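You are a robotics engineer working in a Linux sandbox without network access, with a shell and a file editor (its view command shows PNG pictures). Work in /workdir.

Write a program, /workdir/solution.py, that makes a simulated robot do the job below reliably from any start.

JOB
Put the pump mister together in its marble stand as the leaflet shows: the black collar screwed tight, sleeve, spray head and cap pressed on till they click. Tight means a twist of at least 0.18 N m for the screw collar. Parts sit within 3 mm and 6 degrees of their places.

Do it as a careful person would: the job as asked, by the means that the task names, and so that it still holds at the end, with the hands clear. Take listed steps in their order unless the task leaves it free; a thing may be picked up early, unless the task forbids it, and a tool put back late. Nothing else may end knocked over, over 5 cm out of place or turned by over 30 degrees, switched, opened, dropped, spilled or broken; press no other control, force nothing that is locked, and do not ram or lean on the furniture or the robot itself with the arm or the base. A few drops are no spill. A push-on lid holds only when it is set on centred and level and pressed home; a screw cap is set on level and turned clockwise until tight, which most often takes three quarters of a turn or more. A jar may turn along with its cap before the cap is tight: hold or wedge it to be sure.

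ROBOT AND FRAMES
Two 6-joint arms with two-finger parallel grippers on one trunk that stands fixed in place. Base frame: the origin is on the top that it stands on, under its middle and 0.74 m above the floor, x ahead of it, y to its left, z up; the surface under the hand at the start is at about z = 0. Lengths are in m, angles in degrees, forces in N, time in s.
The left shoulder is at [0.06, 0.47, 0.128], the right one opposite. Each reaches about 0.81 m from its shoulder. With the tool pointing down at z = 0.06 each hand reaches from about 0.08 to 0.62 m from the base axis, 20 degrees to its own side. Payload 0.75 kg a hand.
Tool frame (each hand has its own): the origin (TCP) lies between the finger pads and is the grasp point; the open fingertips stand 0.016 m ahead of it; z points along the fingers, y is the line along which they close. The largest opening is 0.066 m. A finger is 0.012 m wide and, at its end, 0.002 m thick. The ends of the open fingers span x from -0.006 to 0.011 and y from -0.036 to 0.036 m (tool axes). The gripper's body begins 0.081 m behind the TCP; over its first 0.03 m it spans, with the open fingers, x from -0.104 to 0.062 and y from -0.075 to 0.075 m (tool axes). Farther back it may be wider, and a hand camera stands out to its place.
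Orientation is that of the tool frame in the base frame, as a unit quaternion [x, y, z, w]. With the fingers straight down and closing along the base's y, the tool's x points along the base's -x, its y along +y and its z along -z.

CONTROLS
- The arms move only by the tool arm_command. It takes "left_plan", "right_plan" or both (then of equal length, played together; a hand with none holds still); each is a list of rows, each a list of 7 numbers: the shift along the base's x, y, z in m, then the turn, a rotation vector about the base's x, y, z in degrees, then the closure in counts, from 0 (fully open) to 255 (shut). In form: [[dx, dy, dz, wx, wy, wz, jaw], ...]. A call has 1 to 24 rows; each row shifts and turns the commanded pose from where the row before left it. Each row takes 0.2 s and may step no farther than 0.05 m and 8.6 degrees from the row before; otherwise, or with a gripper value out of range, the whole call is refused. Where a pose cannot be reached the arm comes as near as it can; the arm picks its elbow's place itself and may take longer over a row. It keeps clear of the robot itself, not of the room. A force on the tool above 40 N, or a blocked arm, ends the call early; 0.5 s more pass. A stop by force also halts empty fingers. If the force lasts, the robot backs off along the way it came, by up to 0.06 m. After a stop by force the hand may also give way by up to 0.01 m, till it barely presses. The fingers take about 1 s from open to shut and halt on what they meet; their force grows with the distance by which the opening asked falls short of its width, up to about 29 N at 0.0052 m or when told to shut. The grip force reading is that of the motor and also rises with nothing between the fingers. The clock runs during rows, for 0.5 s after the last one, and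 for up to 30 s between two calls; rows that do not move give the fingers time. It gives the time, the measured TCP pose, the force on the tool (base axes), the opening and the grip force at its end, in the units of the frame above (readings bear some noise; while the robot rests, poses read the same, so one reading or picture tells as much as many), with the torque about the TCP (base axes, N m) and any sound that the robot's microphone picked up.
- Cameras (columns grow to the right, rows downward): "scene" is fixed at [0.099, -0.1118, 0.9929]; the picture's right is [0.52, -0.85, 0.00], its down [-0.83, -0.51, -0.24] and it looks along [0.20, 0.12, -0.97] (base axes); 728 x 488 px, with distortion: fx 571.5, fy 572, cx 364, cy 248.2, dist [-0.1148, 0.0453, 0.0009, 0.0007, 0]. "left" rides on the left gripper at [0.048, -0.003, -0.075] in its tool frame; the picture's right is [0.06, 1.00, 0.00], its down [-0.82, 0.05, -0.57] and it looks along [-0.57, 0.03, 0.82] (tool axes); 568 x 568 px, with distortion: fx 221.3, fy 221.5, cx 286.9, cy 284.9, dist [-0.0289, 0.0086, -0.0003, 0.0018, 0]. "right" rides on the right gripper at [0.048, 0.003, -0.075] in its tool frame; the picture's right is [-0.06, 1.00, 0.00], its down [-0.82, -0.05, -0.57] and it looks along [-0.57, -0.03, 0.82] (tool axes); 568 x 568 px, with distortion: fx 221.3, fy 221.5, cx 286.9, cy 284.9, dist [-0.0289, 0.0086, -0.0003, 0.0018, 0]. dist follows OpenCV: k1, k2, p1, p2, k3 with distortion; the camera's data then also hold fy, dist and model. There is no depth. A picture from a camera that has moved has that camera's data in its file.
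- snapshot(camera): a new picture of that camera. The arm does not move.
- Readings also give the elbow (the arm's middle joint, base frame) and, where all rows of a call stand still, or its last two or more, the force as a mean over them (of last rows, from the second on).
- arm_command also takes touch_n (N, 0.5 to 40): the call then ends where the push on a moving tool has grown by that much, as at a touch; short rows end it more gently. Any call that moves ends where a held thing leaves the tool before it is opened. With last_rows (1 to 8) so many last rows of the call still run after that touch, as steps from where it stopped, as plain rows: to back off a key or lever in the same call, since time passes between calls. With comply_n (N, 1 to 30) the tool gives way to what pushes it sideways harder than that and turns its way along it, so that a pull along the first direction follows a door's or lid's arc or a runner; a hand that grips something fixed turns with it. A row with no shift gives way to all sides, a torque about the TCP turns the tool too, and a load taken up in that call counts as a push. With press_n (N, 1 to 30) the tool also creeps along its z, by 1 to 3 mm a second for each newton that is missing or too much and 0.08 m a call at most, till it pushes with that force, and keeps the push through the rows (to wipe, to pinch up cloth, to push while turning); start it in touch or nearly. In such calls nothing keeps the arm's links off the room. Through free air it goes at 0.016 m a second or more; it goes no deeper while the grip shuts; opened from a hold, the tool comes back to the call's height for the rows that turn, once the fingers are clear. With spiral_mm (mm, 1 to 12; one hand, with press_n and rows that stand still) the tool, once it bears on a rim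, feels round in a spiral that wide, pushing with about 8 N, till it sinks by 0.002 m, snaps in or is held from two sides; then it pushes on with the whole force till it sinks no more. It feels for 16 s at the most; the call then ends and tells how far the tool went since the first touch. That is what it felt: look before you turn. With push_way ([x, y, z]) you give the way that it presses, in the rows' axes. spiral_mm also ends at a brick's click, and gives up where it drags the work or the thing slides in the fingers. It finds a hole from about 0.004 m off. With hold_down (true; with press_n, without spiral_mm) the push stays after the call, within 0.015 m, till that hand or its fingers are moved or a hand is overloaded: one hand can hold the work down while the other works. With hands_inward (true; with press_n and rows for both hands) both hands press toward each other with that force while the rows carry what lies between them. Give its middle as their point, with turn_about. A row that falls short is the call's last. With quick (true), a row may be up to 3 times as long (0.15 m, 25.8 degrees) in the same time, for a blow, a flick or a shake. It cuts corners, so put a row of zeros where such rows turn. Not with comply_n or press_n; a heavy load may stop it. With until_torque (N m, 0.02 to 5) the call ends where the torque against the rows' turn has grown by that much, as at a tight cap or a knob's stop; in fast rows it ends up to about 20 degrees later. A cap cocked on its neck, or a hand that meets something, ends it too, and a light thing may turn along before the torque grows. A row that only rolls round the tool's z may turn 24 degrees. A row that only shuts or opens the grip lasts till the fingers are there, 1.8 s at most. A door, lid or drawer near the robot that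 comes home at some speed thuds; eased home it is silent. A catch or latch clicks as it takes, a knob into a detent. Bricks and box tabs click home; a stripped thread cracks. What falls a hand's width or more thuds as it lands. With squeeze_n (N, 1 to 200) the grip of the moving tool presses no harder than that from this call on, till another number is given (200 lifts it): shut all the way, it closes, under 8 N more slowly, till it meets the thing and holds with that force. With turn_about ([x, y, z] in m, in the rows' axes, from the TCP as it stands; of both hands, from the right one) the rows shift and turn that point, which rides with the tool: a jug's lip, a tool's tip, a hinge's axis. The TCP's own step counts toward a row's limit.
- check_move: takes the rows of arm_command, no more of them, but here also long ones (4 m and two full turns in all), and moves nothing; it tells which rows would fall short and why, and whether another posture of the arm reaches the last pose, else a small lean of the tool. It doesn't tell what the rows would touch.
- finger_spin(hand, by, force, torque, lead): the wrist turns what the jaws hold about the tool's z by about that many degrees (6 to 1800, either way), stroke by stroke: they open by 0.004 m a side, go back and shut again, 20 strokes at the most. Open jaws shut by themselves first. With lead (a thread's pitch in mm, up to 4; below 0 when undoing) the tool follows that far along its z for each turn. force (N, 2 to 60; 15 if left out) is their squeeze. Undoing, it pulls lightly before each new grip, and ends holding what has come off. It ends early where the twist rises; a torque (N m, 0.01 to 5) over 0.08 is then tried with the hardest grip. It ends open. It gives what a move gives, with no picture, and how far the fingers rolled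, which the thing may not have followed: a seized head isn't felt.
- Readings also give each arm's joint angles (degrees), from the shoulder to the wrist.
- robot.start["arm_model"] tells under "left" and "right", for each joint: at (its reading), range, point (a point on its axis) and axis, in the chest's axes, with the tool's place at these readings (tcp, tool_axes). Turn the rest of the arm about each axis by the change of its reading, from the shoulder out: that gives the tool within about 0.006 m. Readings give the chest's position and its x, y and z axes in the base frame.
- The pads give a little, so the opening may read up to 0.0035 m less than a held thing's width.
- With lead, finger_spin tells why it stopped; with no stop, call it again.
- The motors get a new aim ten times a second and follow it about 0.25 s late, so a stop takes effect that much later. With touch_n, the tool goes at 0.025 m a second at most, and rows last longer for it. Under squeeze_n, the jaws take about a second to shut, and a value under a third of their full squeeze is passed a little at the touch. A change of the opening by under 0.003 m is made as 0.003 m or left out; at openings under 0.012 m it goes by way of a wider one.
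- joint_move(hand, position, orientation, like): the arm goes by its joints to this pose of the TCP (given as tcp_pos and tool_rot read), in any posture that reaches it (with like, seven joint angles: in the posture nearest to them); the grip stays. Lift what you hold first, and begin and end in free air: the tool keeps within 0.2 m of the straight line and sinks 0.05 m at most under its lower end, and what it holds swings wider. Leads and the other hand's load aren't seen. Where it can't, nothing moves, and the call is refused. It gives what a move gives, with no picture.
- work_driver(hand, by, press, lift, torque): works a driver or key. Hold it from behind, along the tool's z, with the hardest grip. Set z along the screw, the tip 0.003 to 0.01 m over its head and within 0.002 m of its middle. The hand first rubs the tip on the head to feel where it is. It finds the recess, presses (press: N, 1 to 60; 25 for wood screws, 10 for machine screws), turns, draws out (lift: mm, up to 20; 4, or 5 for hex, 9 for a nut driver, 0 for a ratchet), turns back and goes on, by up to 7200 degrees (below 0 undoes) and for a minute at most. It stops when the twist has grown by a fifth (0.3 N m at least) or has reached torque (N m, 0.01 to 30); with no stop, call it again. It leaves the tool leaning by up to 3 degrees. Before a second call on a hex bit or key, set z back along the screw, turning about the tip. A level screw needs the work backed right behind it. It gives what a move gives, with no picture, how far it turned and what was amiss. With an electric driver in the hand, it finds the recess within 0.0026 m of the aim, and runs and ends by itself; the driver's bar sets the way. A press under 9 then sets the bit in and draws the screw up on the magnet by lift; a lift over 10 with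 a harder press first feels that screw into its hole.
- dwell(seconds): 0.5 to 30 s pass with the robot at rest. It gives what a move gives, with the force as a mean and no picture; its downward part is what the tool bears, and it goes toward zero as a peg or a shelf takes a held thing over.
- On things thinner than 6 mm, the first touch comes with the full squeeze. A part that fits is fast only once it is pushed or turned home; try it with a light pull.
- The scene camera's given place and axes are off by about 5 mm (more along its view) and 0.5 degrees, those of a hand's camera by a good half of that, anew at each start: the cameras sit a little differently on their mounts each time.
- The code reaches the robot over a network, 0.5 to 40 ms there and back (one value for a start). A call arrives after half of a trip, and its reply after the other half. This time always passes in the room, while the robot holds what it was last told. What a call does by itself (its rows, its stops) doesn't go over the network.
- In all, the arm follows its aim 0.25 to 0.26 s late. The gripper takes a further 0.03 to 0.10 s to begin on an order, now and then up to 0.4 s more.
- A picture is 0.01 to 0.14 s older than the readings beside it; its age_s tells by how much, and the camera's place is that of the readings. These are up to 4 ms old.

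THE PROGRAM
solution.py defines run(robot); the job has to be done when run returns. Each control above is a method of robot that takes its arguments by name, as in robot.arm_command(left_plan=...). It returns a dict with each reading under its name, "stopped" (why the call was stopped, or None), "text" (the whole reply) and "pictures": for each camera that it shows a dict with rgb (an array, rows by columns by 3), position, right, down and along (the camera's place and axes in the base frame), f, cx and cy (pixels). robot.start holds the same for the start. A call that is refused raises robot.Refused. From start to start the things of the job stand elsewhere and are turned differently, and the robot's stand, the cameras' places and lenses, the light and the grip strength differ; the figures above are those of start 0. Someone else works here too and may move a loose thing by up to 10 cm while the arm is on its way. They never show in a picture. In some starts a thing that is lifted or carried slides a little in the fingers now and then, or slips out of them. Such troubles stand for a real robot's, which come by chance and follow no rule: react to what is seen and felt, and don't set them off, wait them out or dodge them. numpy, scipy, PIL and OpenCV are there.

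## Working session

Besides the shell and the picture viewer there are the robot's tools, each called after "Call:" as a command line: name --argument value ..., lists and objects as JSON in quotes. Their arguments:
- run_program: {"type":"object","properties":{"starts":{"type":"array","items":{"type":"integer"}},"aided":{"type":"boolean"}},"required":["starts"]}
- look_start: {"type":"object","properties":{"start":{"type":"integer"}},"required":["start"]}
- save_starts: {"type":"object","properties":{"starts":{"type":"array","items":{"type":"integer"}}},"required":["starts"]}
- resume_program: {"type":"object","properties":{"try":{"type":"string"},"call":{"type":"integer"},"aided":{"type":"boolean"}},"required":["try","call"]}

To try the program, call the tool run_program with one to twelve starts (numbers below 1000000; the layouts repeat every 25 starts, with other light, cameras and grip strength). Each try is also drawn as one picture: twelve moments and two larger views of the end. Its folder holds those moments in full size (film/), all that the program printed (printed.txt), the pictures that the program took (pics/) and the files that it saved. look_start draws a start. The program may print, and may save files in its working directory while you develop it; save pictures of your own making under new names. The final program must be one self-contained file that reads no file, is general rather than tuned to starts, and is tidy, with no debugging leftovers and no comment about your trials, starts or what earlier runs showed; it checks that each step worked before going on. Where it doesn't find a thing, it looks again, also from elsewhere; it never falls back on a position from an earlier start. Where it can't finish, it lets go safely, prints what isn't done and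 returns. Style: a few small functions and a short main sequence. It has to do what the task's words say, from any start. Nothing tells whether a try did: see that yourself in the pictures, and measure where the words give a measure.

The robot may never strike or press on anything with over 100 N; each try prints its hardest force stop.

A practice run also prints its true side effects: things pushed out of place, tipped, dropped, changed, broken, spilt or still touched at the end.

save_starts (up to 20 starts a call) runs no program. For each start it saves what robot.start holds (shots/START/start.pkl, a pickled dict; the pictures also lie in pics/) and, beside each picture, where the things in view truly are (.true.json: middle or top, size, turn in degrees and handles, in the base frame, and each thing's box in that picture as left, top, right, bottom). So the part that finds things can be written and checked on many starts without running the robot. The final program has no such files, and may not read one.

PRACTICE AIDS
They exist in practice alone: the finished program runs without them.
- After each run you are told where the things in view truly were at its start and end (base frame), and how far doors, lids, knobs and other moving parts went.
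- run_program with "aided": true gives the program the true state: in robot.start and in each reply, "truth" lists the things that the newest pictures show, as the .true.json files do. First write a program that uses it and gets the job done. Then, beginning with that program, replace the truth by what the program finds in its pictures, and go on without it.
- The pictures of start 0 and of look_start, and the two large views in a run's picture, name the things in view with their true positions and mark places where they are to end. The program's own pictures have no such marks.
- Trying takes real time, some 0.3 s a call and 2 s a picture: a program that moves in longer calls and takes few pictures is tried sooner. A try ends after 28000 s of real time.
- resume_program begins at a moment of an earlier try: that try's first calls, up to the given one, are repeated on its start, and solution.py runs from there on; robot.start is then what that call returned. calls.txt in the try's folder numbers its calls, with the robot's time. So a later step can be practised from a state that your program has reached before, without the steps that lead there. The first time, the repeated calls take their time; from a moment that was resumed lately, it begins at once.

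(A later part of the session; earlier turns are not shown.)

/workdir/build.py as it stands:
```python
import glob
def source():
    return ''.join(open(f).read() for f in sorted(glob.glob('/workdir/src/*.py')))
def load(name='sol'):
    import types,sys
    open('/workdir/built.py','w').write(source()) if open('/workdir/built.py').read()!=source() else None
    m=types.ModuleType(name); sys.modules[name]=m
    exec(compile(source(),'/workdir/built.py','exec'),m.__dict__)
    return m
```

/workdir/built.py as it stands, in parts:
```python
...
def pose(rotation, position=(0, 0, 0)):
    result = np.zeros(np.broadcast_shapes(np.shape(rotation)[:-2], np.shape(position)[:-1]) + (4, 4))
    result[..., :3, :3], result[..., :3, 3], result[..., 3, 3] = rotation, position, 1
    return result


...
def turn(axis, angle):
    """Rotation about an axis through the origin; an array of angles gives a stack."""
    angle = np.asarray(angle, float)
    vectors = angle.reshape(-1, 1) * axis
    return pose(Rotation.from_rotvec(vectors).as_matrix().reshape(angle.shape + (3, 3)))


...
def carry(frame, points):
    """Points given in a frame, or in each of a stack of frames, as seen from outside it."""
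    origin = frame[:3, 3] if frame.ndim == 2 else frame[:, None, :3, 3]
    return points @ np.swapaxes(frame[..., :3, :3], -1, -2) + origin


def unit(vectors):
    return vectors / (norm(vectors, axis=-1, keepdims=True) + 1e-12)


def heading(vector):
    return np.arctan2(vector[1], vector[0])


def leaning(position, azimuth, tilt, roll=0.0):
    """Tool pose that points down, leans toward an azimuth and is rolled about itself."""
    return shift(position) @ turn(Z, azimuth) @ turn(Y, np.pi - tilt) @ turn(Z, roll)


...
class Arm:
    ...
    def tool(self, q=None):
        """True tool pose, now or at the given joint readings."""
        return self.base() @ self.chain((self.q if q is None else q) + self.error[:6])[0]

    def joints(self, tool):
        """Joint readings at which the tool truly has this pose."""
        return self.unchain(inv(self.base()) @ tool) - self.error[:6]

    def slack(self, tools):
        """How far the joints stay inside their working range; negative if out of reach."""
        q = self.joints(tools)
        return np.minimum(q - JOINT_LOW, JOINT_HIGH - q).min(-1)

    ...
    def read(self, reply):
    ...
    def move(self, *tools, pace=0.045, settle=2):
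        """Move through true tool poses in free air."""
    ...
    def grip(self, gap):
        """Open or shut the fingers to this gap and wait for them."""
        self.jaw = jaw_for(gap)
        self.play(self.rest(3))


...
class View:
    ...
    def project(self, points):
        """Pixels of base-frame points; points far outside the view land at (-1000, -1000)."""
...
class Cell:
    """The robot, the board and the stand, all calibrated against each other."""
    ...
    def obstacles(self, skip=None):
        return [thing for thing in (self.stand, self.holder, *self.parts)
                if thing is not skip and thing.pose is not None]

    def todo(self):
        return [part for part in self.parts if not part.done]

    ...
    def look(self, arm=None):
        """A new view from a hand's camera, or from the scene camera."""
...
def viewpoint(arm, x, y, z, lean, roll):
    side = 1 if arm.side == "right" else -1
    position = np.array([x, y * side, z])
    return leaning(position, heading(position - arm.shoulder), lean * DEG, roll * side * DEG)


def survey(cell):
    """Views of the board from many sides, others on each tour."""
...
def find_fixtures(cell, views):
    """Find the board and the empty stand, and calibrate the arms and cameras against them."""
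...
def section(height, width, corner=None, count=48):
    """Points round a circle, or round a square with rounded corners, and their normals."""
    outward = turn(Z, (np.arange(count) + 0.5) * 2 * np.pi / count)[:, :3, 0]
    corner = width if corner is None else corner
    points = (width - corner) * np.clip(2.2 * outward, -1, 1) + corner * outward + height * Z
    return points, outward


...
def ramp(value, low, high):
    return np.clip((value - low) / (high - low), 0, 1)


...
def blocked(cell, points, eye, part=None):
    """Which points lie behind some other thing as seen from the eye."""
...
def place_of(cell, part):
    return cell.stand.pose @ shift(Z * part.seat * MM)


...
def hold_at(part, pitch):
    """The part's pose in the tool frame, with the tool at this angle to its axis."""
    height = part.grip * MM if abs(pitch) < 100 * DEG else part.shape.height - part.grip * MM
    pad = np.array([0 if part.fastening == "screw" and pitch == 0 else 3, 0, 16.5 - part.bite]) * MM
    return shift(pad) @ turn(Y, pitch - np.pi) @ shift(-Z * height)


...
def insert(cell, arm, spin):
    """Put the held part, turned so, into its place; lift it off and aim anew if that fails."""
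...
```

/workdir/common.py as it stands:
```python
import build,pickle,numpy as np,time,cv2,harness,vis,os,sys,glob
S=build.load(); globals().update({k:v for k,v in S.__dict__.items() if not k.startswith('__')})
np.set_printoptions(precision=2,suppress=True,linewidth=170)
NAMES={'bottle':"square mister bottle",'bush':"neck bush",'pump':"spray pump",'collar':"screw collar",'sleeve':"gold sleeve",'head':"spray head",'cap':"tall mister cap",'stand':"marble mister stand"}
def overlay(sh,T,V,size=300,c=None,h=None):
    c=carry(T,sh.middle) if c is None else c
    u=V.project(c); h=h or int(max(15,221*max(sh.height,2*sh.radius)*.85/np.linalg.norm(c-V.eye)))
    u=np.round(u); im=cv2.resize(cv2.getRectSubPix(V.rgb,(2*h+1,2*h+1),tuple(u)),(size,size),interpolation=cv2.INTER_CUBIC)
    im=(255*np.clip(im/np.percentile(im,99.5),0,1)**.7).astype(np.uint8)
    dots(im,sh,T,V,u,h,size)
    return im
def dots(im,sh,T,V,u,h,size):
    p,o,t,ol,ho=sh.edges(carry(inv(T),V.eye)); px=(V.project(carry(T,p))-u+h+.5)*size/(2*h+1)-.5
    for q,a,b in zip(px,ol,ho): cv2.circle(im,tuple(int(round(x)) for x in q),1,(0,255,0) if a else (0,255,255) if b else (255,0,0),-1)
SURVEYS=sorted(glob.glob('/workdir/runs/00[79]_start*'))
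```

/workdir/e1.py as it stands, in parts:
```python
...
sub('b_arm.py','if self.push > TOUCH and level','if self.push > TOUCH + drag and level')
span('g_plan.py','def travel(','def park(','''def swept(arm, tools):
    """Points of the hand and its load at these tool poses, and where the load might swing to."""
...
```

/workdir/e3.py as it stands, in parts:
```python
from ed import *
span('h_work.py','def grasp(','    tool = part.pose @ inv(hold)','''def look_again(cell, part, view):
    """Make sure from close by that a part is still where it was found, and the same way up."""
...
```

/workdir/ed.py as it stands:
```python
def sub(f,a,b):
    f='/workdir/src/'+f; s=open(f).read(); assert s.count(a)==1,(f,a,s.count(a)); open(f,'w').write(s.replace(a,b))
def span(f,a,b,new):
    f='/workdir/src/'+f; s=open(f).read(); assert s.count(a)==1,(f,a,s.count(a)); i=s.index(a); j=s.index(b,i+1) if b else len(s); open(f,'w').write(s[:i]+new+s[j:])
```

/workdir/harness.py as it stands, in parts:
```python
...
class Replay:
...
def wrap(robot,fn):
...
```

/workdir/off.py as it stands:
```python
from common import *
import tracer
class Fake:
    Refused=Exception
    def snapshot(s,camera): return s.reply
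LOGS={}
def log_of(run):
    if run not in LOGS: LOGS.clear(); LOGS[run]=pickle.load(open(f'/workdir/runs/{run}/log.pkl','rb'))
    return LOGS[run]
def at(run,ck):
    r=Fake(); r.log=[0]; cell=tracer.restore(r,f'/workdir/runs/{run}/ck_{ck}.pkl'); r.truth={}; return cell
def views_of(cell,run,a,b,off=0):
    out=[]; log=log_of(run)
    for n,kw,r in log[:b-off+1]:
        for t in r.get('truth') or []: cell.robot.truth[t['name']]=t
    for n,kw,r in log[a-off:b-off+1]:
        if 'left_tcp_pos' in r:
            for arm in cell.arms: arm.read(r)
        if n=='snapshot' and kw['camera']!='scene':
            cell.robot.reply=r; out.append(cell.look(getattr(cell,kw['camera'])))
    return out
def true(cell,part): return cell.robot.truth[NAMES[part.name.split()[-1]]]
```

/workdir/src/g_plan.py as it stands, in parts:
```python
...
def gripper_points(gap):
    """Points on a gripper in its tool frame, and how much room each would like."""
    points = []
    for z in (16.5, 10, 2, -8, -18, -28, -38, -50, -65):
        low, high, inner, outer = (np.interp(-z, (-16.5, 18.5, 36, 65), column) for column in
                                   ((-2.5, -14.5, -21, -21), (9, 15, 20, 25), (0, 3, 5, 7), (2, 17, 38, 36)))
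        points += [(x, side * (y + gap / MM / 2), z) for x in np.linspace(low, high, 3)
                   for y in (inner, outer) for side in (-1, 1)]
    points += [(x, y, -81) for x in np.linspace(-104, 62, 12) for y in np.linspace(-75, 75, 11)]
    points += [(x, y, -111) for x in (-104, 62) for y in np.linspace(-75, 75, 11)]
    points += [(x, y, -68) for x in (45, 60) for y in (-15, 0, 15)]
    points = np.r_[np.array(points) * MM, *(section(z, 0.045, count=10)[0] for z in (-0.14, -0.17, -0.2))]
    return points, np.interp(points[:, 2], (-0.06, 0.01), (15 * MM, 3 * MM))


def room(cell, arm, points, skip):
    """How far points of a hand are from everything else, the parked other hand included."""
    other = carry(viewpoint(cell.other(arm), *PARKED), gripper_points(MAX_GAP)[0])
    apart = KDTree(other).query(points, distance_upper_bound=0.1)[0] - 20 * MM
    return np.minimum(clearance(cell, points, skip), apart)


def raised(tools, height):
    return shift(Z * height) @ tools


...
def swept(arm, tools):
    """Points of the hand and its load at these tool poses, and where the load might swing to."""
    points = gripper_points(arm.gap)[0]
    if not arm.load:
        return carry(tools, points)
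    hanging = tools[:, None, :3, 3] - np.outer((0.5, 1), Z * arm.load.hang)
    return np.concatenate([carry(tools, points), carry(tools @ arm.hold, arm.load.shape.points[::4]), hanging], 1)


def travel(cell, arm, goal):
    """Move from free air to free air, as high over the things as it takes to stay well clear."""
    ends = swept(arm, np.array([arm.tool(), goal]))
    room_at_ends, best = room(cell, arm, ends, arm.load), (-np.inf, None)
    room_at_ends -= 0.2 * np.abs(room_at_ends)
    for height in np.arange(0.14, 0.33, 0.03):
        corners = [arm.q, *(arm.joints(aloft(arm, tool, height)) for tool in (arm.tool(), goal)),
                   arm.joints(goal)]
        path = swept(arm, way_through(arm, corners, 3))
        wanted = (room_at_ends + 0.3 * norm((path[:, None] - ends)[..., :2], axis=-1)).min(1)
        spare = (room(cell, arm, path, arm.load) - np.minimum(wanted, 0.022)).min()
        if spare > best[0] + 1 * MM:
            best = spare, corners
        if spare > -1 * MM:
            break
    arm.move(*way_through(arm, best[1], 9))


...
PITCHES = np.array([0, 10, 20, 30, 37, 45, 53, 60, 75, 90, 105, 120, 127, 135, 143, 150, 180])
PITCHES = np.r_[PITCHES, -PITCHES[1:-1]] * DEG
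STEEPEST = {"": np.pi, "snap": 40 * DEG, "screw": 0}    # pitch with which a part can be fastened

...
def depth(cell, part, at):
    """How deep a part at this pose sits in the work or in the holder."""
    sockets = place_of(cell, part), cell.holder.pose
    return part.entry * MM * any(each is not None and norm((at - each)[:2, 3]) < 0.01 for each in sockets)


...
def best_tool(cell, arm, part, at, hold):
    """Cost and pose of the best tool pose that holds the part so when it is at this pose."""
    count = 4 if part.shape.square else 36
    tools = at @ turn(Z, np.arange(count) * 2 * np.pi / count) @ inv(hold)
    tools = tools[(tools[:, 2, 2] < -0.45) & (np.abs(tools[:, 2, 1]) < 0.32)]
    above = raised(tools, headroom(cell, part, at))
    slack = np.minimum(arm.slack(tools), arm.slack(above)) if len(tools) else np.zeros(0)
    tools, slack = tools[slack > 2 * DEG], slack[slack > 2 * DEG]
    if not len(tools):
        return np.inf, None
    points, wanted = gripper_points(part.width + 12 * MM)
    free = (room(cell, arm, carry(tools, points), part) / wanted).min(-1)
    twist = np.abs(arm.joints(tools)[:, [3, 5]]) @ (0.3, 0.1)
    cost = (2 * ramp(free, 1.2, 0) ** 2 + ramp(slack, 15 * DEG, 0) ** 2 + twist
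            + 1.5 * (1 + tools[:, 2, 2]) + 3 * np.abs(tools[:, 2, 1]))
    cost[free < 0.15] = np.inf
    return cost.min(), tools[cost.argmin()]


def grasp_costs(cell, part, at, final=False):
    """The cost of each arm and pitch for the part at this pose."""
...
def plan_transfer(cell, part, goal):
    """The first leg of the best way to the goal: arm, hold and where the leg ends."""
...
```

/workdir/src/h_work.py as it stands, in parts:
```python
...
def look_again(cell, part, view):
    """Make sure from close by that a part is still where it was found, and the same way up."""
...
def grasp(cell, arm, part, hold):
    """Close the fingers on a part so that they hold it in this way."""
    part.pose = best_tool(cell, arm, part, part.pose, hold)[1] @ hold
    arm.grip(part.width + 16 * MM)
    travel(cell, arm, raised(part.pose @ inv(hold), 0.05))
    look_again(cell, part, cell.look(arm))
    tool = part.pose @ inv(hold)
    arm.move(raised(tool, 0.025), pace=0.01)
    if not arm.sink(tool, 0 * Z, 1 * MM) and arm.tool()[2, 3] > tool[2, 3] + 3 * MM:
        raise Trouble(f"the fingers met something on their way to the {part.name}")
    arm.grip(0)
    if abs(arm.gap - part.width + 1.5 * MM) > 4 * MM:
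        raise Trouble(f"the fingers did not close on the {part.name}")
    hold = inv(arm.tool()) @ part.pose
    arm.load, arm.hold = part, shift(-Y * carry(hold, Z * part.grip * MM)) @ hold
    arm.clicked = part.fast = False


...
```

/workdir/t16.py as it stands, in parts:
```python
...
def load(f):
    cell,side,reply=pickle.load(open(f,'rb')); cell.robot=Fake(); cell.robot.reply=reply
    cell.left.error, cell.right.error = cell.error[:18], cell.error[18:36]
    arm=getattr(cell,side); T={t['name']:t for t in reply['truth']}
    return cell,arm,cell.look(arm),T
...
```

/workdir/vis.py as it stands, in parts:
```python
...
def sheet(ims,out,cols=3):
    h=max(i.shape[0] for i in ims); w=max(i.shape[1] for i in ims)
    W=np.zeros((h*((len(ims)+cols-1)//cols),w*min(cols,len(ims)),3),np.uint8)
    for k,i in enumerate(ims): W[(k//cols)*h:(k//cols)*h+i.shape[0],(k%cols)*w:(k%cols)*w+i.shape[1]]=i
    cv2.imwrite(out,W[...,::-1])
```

View /workdir/v/a.png

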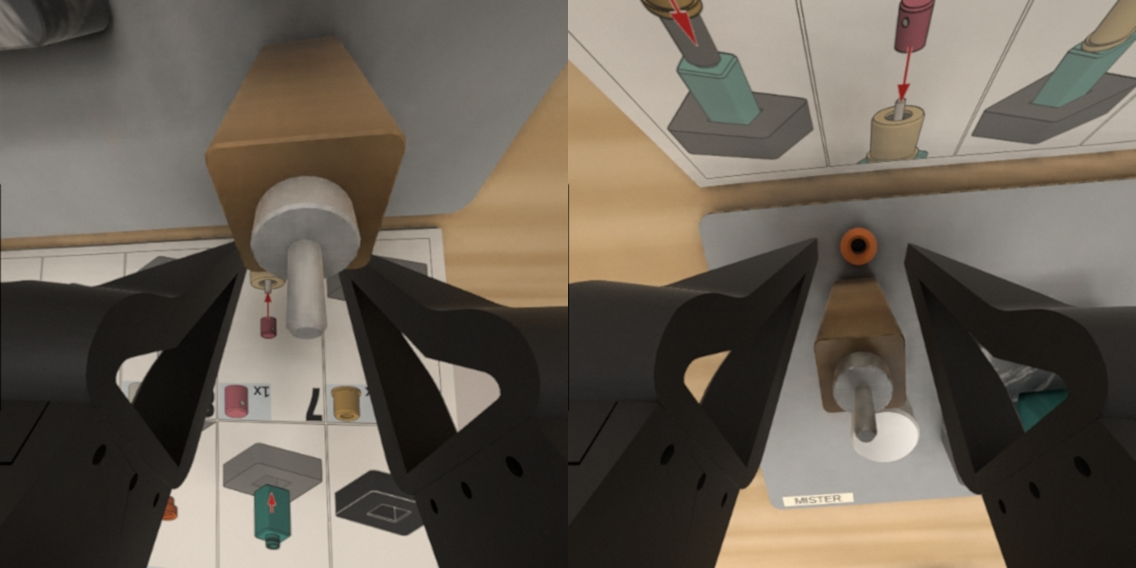

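```bash
cd /workdir; cat > e5.py <<'E'
from ed import *
sub('g_plan.py','''    apart = KDTree(other).query(points, distance_upper_bound=0.1)[0] - 20 * MM
''','''    apart = KDTree(other).query(points, distance_upper_bound=0.1)[0] - 20 * MM
    if cell.pump in cell.obstacles(skip):       # its stem is thin enough to pass between the points
        apart = np.minimum(apart, norm(points - carry(cell.pump.pose, Z * 94 * MM), axis=-1) - 12 * MM)
''')
sub('g_plan.py','np.linspace(-104, 62, 12) for y in np.linspace(-75, 75, 11)]','np.linspace(-104, 62, 14) for y in np.linspace(-75, 75, 12)]')
sub('g_plan.py','''    hanging = tools[:, None, :3, 3] - np.outer((0.5, 1), Z * arm.load.hang)
    return np.concatenate([carry(tools, points), carry(tools @ arm.hold, arm.load.shape.points[::4]), hanging], 1)
''','''    shape = arm.load.shape
    hanging = np.concatenate([section(-share * arm.load.hang, 1.3 * shape.radius, count=8)[0] for share in (0.5, 1)])
    return np.concatenate([carry(tools, points), carry(tools @ arm.hold, shape.points[::4]),
                           tools[:, None, :3, 3] + hanging], 1)
''')
sub('g_plan.py','np.minimum(wanted, 0.022)','np.minimum(wanted, 0.028)')
sub('g_plan.py','''    cost = (2 * ramp(free''','''    eyes = (raised(tools, LOOK_HEIGHT) @ arm.mount)[:, :3, 3]
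    hidden = blocked(cell, np.tile(carry(at, part.shape.middle), (len(eyes), 1)), eyes, part)
    cost = (2 * (hidden & (depth(cell, part, at) == 0)) + 2 * ramp(free''')
sub('g_plan.py','STEEPEST = {','LOOK_HEIGHT = 0.05      # the last look at a part is taken from this far over the grasp\nSTEEPEST = {')
sub('h_work.py','''    travel(cell, arm, raised(part.pose @ inv(hold), 0.05))
    look_again(cell, part, cell.look(arm))
''','''    travel(cell, arm, raised(part.pose @ inv(hold), LOOK_HEIGHT))
    view = cell.look(arm)
    if not blocked(cell, carry(part.pose, np.array([Z * part.grip * MM])), view.eye, part)[0] or depth(cell, part, part.pose):
        look_again(cell, part, view)
''')
E
python3 e5.py; cat > t28.py <<'E'
from off import *
run=sys.argv[1]; cell=at(run,int(sys.argv[2])); p=cell.todo()[0]; goal=place_of(cell,p)
t=time.time(); a=grasp_costs(cell,p,p.pose); b=grasp_costs(cell,p,goal,True); print(time.time()-t)
o=np.argsort(PITCHES)
for k in (0,1): print(' '.join(f'{PITCHES[n]/DEG:.0f}:{a[k,n]:.1f}+{b[k,n]:.1f}' for n in o if np.isfinite(a[k,n])))
arm,hold,tg=plan_transfer(cell,p,goal); c,tool=best_tool(cell,arm,p,p.pose,hold); print(arm.side,round(np.arctan2(-hold[0,2],-hold[2,2])/DEG),tg is goal,'z',tool[:3,2],'x',tool[:3,0])
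pts,w=gripper_points(p.width+.012); rm=room(cell,arm,carry(tool,pts),p); k=(rm/w).argmin(); print(rm[k]/MM,pts[k]/MM,carry(tool,pts[k])/MM)
E
python3 t28.py 031_start19 72
```

```text
0.29608631134033203

Traceback (most recent call last):
  File "/workdir/t28.py", line 6, in <module>
    arm,hold,tg=plan_transfer(cell,p,goal); c,tool=best_tool(cell,arm,p,p.pose,hold); print(arm.side,round(np.arctan2(-hold[0,2],-hold[2,2])/DEG),tg is goal,'z',tool[:3,2],'x',tool[:3,0])
                ~~~~~~~~~~~~~^^^^^^^^^^^^^
  File "/workdir/built.py", line 1195, in plan_transfer
    raise Trouble(f"neither hand can take up the {part.name} where it is")
sol.Trouble: neither hand can take up the neck bush where it is
```

```bash
cd /workdir; cat > t29.py <<'E'
from off import *
run=sys.argv[1]; cell=at(run,int(sys.argv[2])); p=cell.todo()[0]
print(p.pose[:3,3]/MM,cell.holder.pose[:3,3]/MM,[(q.name,(q.centre/MM).round()) for q in cell.obstacles()])
pts,w=gripper_points(p.width+.012)
for arm in cell.arms:
  rows=[]
  for pitch in np.arange(-60,61,10):
    hold=hold_at(p,pitch*DEG); tools=p.pose@turn(Z,np.arange(36)*10*DEG)@inv(hold)
    sl=np.minimum(arm.slack(tools),arm.slack(raised(tools,.05)))/DEG; rm=room(cell,arm,carry(tools,pts),p); fr=(rm/w)
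    for t,s,f,r in zip(tools,sl,fr,rm):
        rows.append((min(f.min(),1)+min(s/10,0),pitch,round(heading(t[:3,2])/DEG),round(s),round(f.min(),2),pts[f.argmin()]/MM,(carry(t,pts[f.argmin()])/MM).round(),np.round(arm.joints(t)/DEG)))
  for r in sorted(rows,key=lambda r:-r[0])[:10]: print(arm.side,*r[1:])
E
python3 t29.py 031_start19 72
```

```text
[466.45  58.74  12.  ] [426.62  62.72  17.66] [('stand', array([342., -63.,  30.])), ('holder', array([427.,  63.,  55.])), ('bottle', array([342., -63.,  63.])), ('neck bush', array([466.,  59.,  22.])), ('pump', array([427.,  63.,  91.])), ('collar', array([ 369., -352.,   15.])), ('sleeve', array([ 351., -194.,   29.])), ('spray head', array([ 199., -252.,    8.])), ('cap', array([361.,  53.,  40.]))]
left 0 172 5 -0.17 [-40.15   6.82 -81.  ] [423.  58. 119.] [-48.  55.  39.   6.  86. 143.]
left 0 -168 4 -0.18 [-21.   -22.44 -38.  ] [438.  76.  76.] [-48.  55.  39.   6.  87. 123.]
left 0 152 5 -0.21 [-18.03  21.39 -28.  ] [438.  50.  66.] [-48.  54.  40.   6.  86. 163.]
left 0 -158 4 -0.21 [-18.03 -21.39 -28.  ] [439.  71.  66.] [-48.  55.  38.   6.  87. 113.]
left 10 -48 21 -0.22 [ 11.49 -25.51   2.  ] [441.  49.  34.] [-48.  45.  58.   6.  67.   3.]
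left 0 162 5 -0.23 [-40.15   6.82 -81.  ] [423.  66. 119.] [-48.  54.  40.   6.  86. 153.]
left 0 32 1 -0.23 [ 36.46  20.45 -81.  ] [427.  58. 119.] [-47.  56.  37.   7.  87. -77.]
left 0 -148 3 -0.24 [-27.38 -20.45 -81.  ] [430.  60. 119.] [-48.  55.  38.   6.  87. 103.]
left 0 -178 5 -0.25 [-40.15  -6.82 -81.  ] [423.  64. 119.] [-48.  55.  39.   6.  86. 133.]
left 30 -28 22 -0.26 [ 14.91 -20.26 -18.  ] [434.  53.  46.] [-51.  34.  84.  25.  36. -34.]
right 20 -178 -13 0.95 [-65.69  -6.82 -81.  ] [434.  64. 137.] [  48.   71.   11.   15.  113. -127.]
right -30 82 10 -0.33 [  1.15 -29.8   -8.  ] [435.  51.  42.] [ 47.  56.  42.  19.  60. 141.]
right 40 82 15 -0.33 [-10.9  29.8  -8. ] [437.  60.  50.] [ 46.  51.  56.  32.  46. -51.]
right 40 92 11 -0.33 [-10.9  29.8  -8. ] [437.  55.  50.] [ 44.  55.  47.  35.  56. -60.]
right -30 32 13 -0.34 [ 23.69 -20.45 -81.  ] [431.  61. 117.] [  56.   53.   48.  -16.   54. -147.]
right 30 42 14 -0.41 [11.49 25.51  2.  ] [440.  69.  30.] [54. 52. 48. -9. 52. 19.]
right 50 92 14 -0.43 [ 62.  75. -81.] [395. -54.  40.] [ 42.  52.  58.  52.  48. -77.]
right 30 82 6 -0.43 [11.49 25.51  2.  ] [439.  50.  30.] [ 48.  57.  39.  18.  61. -38.]
right 30 22 5 -0.43 [-14.62  20.45 -81.  ] [429.  66. 115.] [ 58.  58.  38. -20.  62.  44.]
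right 30 32 12 -0.44 [-14.62  20.45 -81.  ] [429.  59. 115.] [ 56.  54.  45. -15.  56.  33.]
```

```bash
cd /workdir; cat > t29.py <<'E'
from off import *
run=sys.argv[1]; cell=at(run,int(sys.argv[2])); p=cell.todo()[0]
print(log_of(run)[0][2]['arm_model']['left']['range'],cell.left.links,cell.left.crank/DEG)
pts,w=gripper_points(p.width+.012)
for arm in cell.arms[:1]:
  for pitch in (-20,-10,10,20,30,45):
    hold=hold_at(p,pitch*DEG); tools=p.pose@turn(Z,np.arange(36)*10*DEG)@inv(hold)
    sl=np.minimum(arm.slack(tools),arm.slack(raised(tools,.05)))/DEG; rm=room(cell,arm,carry(tools,pts),p); fr=(rm/w)
    for t,s,f,r in sorted(zip(tools,sl,fr,rm),key=lambda x:heading(x[0][:3,2])):
        h=round(heading(t[:3,2])/DEG)
        if (h<-75 or h>160) and s>-25: print(pitch,h,'slack',round(s),round(f.min(),2),'room %.0f'%(r[f.argmin()]/MM),pts[f.argmin()]/MM,(carry(t,pts[f.argmin()])/MM).round(),np.round(arm.joints(t)/DEG))
E
python3 t29.py 031_start19 72; python3 - <<'E'
from off import *
cell=at('031_start19',348); log=log_of('031_start19')
for i in (354,355,356):
    cell.left.read(log[i][2]); print(carry(inv(cell.left.tool()),carry(cell.pump.pose,Z*.104))/MM,carry(inv(cell.left.tool()),carry(cell.pump.pose,np.array([[.015,.015,.08],[.015,-.015,.08],[-.015,.015,.08]])))/MM,cell.left.gap)
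E
```

```text
[[-175.0, 175.0], [-104.0, 70.0], [0.0, 0.0], [2.0, 178.0], [-175.0, 175.0], [-105.0, 126.0], [-175.0, 175.0]] (np.float64(0.30587716488812955), np.float64(0.2999753323191759), np.float64(0.19971915281214267)) 11.220245338789011
-20 -178 slack -13 -1.9 room -29 [-104.  -75.  -81.] [602. -12.  77.] [-43.  71.  11.  -8. 113. -46.]
-20 -168 slack -13 -2.45 room -37 [-104.  -75.  -81.] [612.  13.  77.] [-42.  70.  11. -10. 111. -55.]
-20 -158 slack -13 -2.77 room -41 [-104.  -75.  -81.] [618.  39.  77.] [-41.  70.  11. -12. 108. -65.]
-20 -148 slack -13 -2.84 room -43 [-104.  -75.  -81.] [619.  65.  77.] [-41.  70.  11. -13. 105. -74.]
-20 -138 slack -8 -2.66 room -40 [-104.  -75.  -81.] [615.  92.  77.] [-40.  60.  32. -13.  92. -80.]
-20 -128 slack 11 -2.24 room -34 [-104.  -75.  -81.] [607. 117.  77.] [-40.  54.  43. -14.  84. -87.]
-20 -118 slack 16 -1.59 room -24 [-104.  -75.  -81.] [595. 140.  77.] [-40.  50.  51. -14.  77. -96.]
-20 -108 slack 20 -0.74 room -11 [-104.  -75.  -81.] [579. 162.  77.] [ -41.   46.   57.  -13.   70. -104.]
-20 -98 slack 22 -0.33 room -2 [ 1.15 29.8  -8.  ] [438.  72.  44.] [ -41.   44.   63.  -12.   64. -114.]
-20 -88 slack 25 -0.33 room -2 [ 1.15 29.8  -8.  ] [436.  67.  44.] [ -42.   41.   67.  -11.   59. -124.]
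-20 -78 slack 27 -0.46 room -2 [-7.47 25.51  2.  ] [439.  67.  32.] [ -43.   39.   71.   -8.   55. -136.]
-20 162 slack -13 -2.69 room -40 [-104.   75.  -81.] [616.  89.  77.] [-45.  71.  11.  -2. 116. -27.]
-20 172 slack -13 -2.3 room -34 [-104.   75.  -81.] [608. 114.  77.] [-44.  71.  11.  -5. 115. -36.]
-10 -178 slack -13 -0.47 room -7 [-104.  -75.  -81.] [591. -12.  99.] [-45.  69.  11.  -1. 107. -46.]
-10 -168 slack -13 -1.03 room -15 [-104.  -75.  -81.] [601.  10.  99.] [-45.  69.  11.  -2. 106. -56.]
-10 -158 slack -13 -1.38 room -21 [-104.  -75.  -81.] [607.  35.  99.] [-44.  67.  15.  -3. 102. -65.]
-10 -148 slack -13 -1.49 room -22 [-104.  -75.  -81.] [609.  59.  99.] [-44.  61.  28.  -3.  94. -74.]
-10 -138 slack -1 -1.38 room -21 [-104.  -75.  -81.] [607.  84.  99.] [-44.  57.  35.  -3.  89. -83.]
-10 -128 slack 8 -1.03 room -15 [-104.  -75.  -81.] [601. 108.  99.] [-44.  54.  41.  -3.  85. -92.]
-10 -118 slack 14 -0.47 room -7 [-104.  -75.  -81.] [590. 131.  99.] [ -44.   52.   46.   -3.   81. -102.]
-10 -108 slack 16 -0.33 room -2 [13.2 29.8 -8. ] [436.  62.  47.] [ -44.   50.   49.   -3.   77. -112.]
-10 -98 slack 18 -0.33 room -2 [ 1.15 29.8  -8.  ] [438.  68.  45.] [ -44.   48.   53.   -2.   74. -122.]
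-10 -88 slack 20 -0.33 room -2 [-10.9  29.8  -8. ] [436.  75.  43.] [ -45.   46.   56.   -1.   71. -132.]
-10 -78 slack 21 -0.46 room -2 [-7.47 25.51  2.  ] [439.  65.  34.] [ -45.   45.   58.    0.   69. -143.]
-10 162 slack -13 -1.29 room -19 [-104.   75.  -81.] [605.  92.  99.] [-46.  69.  11.   2. 109. -26.]
-10 172 slack -13 -0.87 room -13 [-104.   75.  -81.] [598. 116.  99.] [-45.  69.  11.   1. 108. -36.]
10 -178 slack -13 0.25 room 4 [-52.92  -6.82 -81.  ] [427.  64. 127.] [-45.  69.  11.  -1. 107. 134.]
10 -168 slack -13 0.3 room 5 [-52.92  -6.82 -81.  ] [427.  57. 127.] [-45.  69.  11.  -2. 106. 124.]
10 -158 slack -13 0.24 room 3 [-21.   -22.44 -38.  ] [444.  74.  79.] [-45.  64.  22.  -3.  99. 115.]
10 -148 slack -13 0.04 room 0 [-21.   -22.44 -38.  ] [442.  70.  79.] [-45.  60.  30.  -3.  93. 106.]
10 -138 slack -1 -0.33 room -2 [-10.9 -29.8  -8. ] [439.  74.  48.] [-44.  57.  36.  -3.  89.  97.]
10 -128 slack 7 -0.33 room -2 [-10.9 -29.8  -8. ] [437.  69.  48.] [-44.  54.  40.  -3.  85.  87.]
10 -118 slack 13 -0.37 room -2 [ -7.47 -25.51   2.  ] [440.  63.  38.] [-44.  52.  45.  -3.  81.  77.]
10 -108 slack 16 -0.46 room -2 [ -7.47 -25.51   2.  ] [440.  59.  38.] [-45.  50.  48.  -3.  78.  68.]
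10 -98 slack 17 -0.37 room -2 [ -7.47 -25.51   2.  ] [440.  54.  38.] [-45.  49.  51.  -2.  75.  57.]
10 -88 slack 19 -0.33 room -2 [  1.15 -29.8   -8.  ] [437.  60.  46.] [-45.  47.  53.  -1.  72.  47.]
10 -78 slack 20 -0.46 room -2 [ 11.49 -25.51   2.  ] [439.  64.  34.] [-46.  46.  55.   1.  70.  36.]
10 162 slack -13 0.25 room 4 [-52.92   6.82 -81.  ] [428.  64. 127.] [-46.  69.  11.   2. 109. 153.]
10 172 slack -13 0.3 room 4 [-52.92   6.82 -81.  ] [427.  57. 127.] [-46.  69.  11.   0. 108. 144.]
20 -178 slack -13 0.95 room 14 [-65.69  -6.82 -81.  ] [434.  64. 137.] [-43.  70.  11.  -8. 113. 134.]
20 -168 slack -13 0.53 room 8 [ 62.  75. -81.] [568.   3.  93.] [-42.  70.  11. -10. 111. 124.]
20 -158 slack -13 0.09 room 1 [ 62.  75. -81.] [576.  22.  93.] [-42.  70.  11. -12. 108. 115.]
20 -148 slack -13 -0.16 room -2 [ 62.  75. -81.] [580.  41.  93.] [-41.  70.  11. -13. 105. 106.]
20 -138 slack -7 -0.24 room -4 [ 62.  75. -81.] [582.  61.  93.] [-41.  59.  33. -13.  92. 100.]
20 -128 slack 11 -0.33 room -2 [-10.9 -29.8  -8. ] [439.  73.  49.] [-41.  54.  43. -14.  84.  92.]
20 -118 slack 16 -0.33 room -2 [-10.9 -29.8  -8. ] [437.  68.  49.] [-41.  50.  50. -14.  77.  84.]
20 -108 slack 19 -0.33 room -2 [-10.9 -29.8  -8. ] [436.  62.  49.] [-41.  47.  56. -13.  71.  75.]
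20 -98 slack 22 -0.33 room -2 [-10.9 -29.8  -8. ] [436.  57.  49.] [-42.  44.  61. -12.  65.  65.]
20 -88 slack 24 -0.33 room -2 [-10.9 -29.8  -8. ] [437.  52.  49.] [-43.  42.  65. -10.  60.  55.]
20 -78 slack 26 -0.46 room -2 [ 11.49 -25.51   2.  ] [439.  65.  32.] [-44.  40.  69.  -8.  56.  43.]
20 162 slack -13 0.22 room 3 [ 62. -75. -81.] [573. 103.  93.] [-45.  71.  11.  -3. 117. 153.]
20 172 slack -13 0.71 room 11 [ 62. -75. -81.] [564. 121.  93.] [-44.  70.  11.  -5. 115. 143.]
30 -178 slack -13 -0.05 room -1 [ 62.  75. -81.] [567. -13.  77.] [-41.  72.  11. -15. 119. 133.]
30 -168 slack -13 -0.64 room -10 [ 62.  75. -81.] [578.   6.  77.] [-40.  72.  11. -18. 116. 124.]
30 -158 slack -13 -1.04 room -16 [ 62.  75. -81.] [585.  26.  77.] [-39.  72.  11. -21. 112. 115.]
30 -148 slack -13 -1.26 room -19 [ 62.  75. -81.] [589.  47.  77.] [-38.  71.  11. -22. 108. 106.]
30 -138 slack -13 -1.27 room -19 [ 62.  75. -81.] [590.  68.  77.] [-38.  63.  28. -23.  96. 102.]
30 -128 slack 11 -1.09 room -16 [ 62.  75. -81.] [586.  90.  77.] [-37.  55.  44. -24.  84.  97.]
30 -118 slack 17 -0.71 room -11 [ 62.  75. -81.] [579. 110.  77.] [-38.  49.  54. -24.  75.  91.]
30 -108 slack 21 -0.33 room -2 [-10.9 -29.8  -8. ] [438.  67.  50.] [-38.  45.  62. -25.  66.  84.]
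30 -98 slack 24 -0.33 room -2 [-10.9 -29.8  -8. ] [437.  61.  50.] [-39.  42.  69. -25.  58.  76.]
30 -88 slack 27 -0.33 room -2 [-10.9 -29.8  -8. ] [437.  56.  50.] [-40.  39.  75. -23.  51.  67.]
30 -78 slack 30 -0.46 room -2 [ 11.49 -25.51   2.  ] [439.  66.  30.] [-41.  36.  79. -20.  44.  55.]
30 162 slack -13 -0.93 room -14 [ 62. -75. -81.] [583. 100.  77.] [-44.  72.  11.  -7. 124. 152.]
30 172 slack -13 -0.46 room -7 [ 62. -75. -81.] [574. 119.  77.] [-42.  72.  11. -12. 122. 142.]
45 -178 slack -13 -1.95 room -29 [  62.   75. -111.] [598. -12.  71.] [-39.  75.  11. -27. 127. 130.]
45 -168 slack -13 -2.5 room -37 [  62.   75. -111.] [609.  12.  71.] [-37.  75.  11. -31. 122. 122.]
45 -158 slack -13 -2.82 room -42 [  62.   75. -111.] [614.  37.  71.] [-36.  75.  11. -34. 117. 114.]
45 -148 slack -13 -2.91 room -44 [  62.   75. -111.] [616.  63.  71.] [-34.  75.  11. -36. 111. 107.]
45 -138 slack -13 -2.75 room -41 [  62.   75. -111.] [613.  89.  71.] [-34.  74.  11. -38. 105.  99.]
45 -128 slack 8 -2.46 room -37 [ 62.  75. -81.] [592.  98.  50.] [-33.  58.  43. -38.  87. 104.]
45 -118 slack 15 -2.0 room -30 [ 62.  75. -81.] [584. 119.  50.] [-33.  51.  58. -40.  75. 102.]
45 -108 slack 21 -1.35 room -20 [ 62.  75. -81.] [571. 138.  50.] [-33.  45.  69. -43.  64. 100.]
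45 -98 slack 25 -0.53 room -8 [ 62.  75. -81.] [556. 155.  50.] [-34.  41.  78. -47.  54.  96.]
45 -88 slack 29 -0.33 room -2 [-10.9 -29.8  -8. ] [437.  63.  50.] [-36.  37.  85. -50.  44.  93.]
45 -78 slack 20 -0.46 room -2 [ 11.49 -25.51   2.  ] [439.  67.  27.] [-38.  34.  91. -53.  34.  88.]
45 162 slack -18 -2.74 room -41 [  62.  -75. -111.] [613.  90.  71.] [-42.  75.  11. -15. 135. 149.]
45 172 slack -15 -2.34 room -35 [  62.  -75. -111.] [605. 115.  71.] [-40.  75.  11. -21. 131. 139.]
[ -7.96   3.92 -68.78] [[ -4.24 -12.95 -41.81]
 [ -0.49  16.78 -40.41]
 [-32.12  -8.95 -52.15]] 0.0389
[ -7.39   2.87 -72.48] [[ -3.84 -14.09 -45.54]
 [  0.06  15.62 -44.05]
 [-31.66  -9.92 -55.95]] 0.0389
[ -8.13   1.8  -72.56] [[ -4.89 -15.43 -45.76]
 [ -1.1   14.27 -43.91]
 [-32.58 -11.23 -56.49]] 0.0389
```

```bash
cd /workdir; cat > exp2.py <<'E'
from common import *
def main(robot):
    cell=Cell(robot); cell.left.move(viewpoint(cell.left,*PARKED)); find_fixtures(cell,survey(cell))
    L,R=cell.left,cell.right; out=[]
    R.grip(0.035)
    # left camera looks horizontally toward -y at the right gripper, which turns about its axis
    for zl,tilt in ((0.27,55),(0.20,85)):
        L.move(leaning([0.3,0.12,zl],-np.pi/2,tilt*DEG,np.pi if tilt<70 else 0))
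        for roll in (0,45,90,135,180,225,270,315):
            t=leaning([0.3,-0.1,0.2],0,0,roll*DEG)
            if R.slack(t)<0: continue
            R.move(t); v=cell.look(L); out.append((v,R.tool(),R.gap))
    for v,_,_ in out: v.arm=None; v.hands={}
    pickle.dump(out,open('grip.pkl','wb'))
def go(robot): harness.wrap(robot,main)
E
python3 - <<'E'
from common import *
r=harness.Replay('/workdir/runs/031_start10'); L=Arm(r,'left')
for zl,tilt in ((0.27,55),(0.20,85)):
  for roll in (0,np.pi):
    t=leaning([0.3,0.12,zl],-np.pi/2,tilt*DEG,roll); c=t@L.mount; print(zl,tilt,roll,L.slack(t)/DEG,c[:3,3],c[:3,2],L.joints(t)/DEG)
E
```

```text
0.27 55 0 39.85557114046152 [0.3  0.21 0.28] [ 0.03 -1.    0.  ] [-37.84  -9.75 109.19 -53.23  53.86  74.72]
0.27 55 3.141592653589793 39.85557114046152 [0.3  0.16 0.35] [-0.03 -0.34 -0.94] [ -37.84   -9.75  109.19  -53.23   53.86 -105.28]
0.2 85 0 0.004196128788637108 [0.3  0.2  0.16] [ 0.03 -0.87  0.5 ] [ -32.19    1.63  132.47 -110.     63.78  137.36]
0.2 85 3.141592653589793 0.004196128788637108 [0.3  0.19 0.25] [-0.03 -0.77 -0.64] [ -32.19    1.63  132.47 -110.     63.78  -42.64]
```

```bash
cd /workdir; sed -i 's/for zl,tilt in ((0.27,55),(0.20,85)):/for zl,tilt in ((0.27,55),):/; s/np.pi if tilt<70 else 0/0/; s/\[0.3,-0.1,0.2\]/[0.3,-0.04,0.2]/; s/(0,45,90,135,180,225,270,315)/(0,45,90,135,180,-45,-90,-135)/' exp2.py; cat > solution.py <<'E'
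import sys; sys.path.insert(0,'/workdir')
import exp2
def run(robot): exp2.go(robot)
E
python3 -c "import exp2"
```

```text
(no output)
```

Call:
run_program --starts '[19]' --aided true

```text
start 19: the program ran to its end; ended at 91 s after 56 calls; force stops 0; side effects: none; picture: runs/032_start19/film.png
truly, at the start (base frame, m): square mister bottle middle [0.337, 0.208, 0.048], turned -41.0 degrees; neck bush middle [0.465, 0.061, 0.02], turned -117.0 degrees; spray pump middle [0.425, 0.065, 0.07], turned 90.0 degrees; screw collar middle [0.366, -0.349, 0.015], turned -15.0 degrees; gold sleeve middle [0.349, -0.191, 0.03], turned -8.0 degrees; spray head middle [0.197, -0.248, 0.008], turned -142.0 degrees; tall mister cap middle [0.36, 0.055, 0.041], turned -162.0 degrees; marble mister stand middle [0.34, -0.06, 0.03], turned -90.0 degrees; mister work board middle [0.35, -0.06, 0.049], turned -90.0 degrees; mister leaflet middle [0.609, -0.045, 0.133], turned -90.0 degrees
truly, at the end (base frame, m): square mister bottle middle [0.337, 0.208, 0.048], turned -41.0 degrees; neck bush middle [0.465, 0.061, 0.02], turned -117.0 degrees; spray pump middle [0.425, 0.065, 0.07], turned 90.0 degrees; screw collar middle [0.366, -0.349, 0.015], turned -15.0 degrees; gold sleeve middle [0.349, -0.191, 0.03], turned -8.0 degrees; spray head middle [0.197, -0.248, 0.008], turned -142.0 degrees; tall mister cap middle [0.36, 0.055, 0.041], turned -162.0 degrees; marble mister stand middle [0.34, -0.06, 0.03], turned -90.0 degrees; mister work board middle [0.35, -0.06, 0.049], turned -90.0 degrees; mister leaflet middle [0.609, -0.045, 0.133], turned -90.0 degrees
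```

```bash
cd /workdir; cat runs/032_start19/dev.txt; cat > t30.py <<'E'
from common import *
out=pickle.load(open('runs/032_start19/grip.pkl','rb')); ims=[]
for v,T,gap in out:
    # rectified: plane through the tool axis facing the camera
    e=carry(inv(T),v.eye); d=unit(e*(1,1,0)); ax=np.cross(Z,d); print(e/MM,'axis',ax)
    a=np.arange(-130,130,.5)*MM; b=np.arange(-190,30,.5)*MM
    g=carry(T,a[None,:,None]*ax+b[:,None,None]*Z)
    im=cv2.remap(v.rgb,*v.project(g).astype(np.float32).transpose(2,0,1),cv2.INTER_CUBIC); im=(255*np.clip(im/230,0,1)**.55).astype(np.uint8).copy()
    for k in range(-120,130,20):
        cv2.line(im,(260+2*k,0),(260+2*k,8),(255,0,0)); cv2.putText(im,str(k),(250+2*k,20),0,.3,(255,0,0))
    for k in range(-180,30,20):
        cv2.line(im,(0,380+2*k),(8,380+2*k),(255,0,0)); cv2.putText(im,str(k),(10,384+2*k),0,.3,(255,0,0))
    cv2.putText(im,'axis %.1f %.1f'%tuple(ax[:2]),(400,430),0,.45,(255,0,0))
    for p in v.project(carry(T,gripper_points(gap)[0]))[:0]: pass
    ims.append(im)
vis.sheet(ims,'v/a.png',3)
E
python3 t30.py
```

```text
calls 57 real 66
[  7.02 245.35 -72.38] axis [-1.    0.03  0.  ]
[174.44 171.25 -80.04] axis [-0.7   0.71  0.  ]
[245.65  -3.87 -69.4 ] axis [ 0.02  1.   -0.  ]
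[ 170.46 -174.92  -77.03] axis [ 0.72  0.7  -0.  ]
[  -1.59 -244.54  -77.69] axis [ 1.   -0.01  0.  ]
[-171.62  175.9   -71.35] axis [-0.72 -0.7   0.  ]
[-242.48    6.82  -81.35] axis [-0.03 -1.    0.  ]
[-174.68 -168.43  -85.53] axis [ 0.69 -0.72  0.  ]
```

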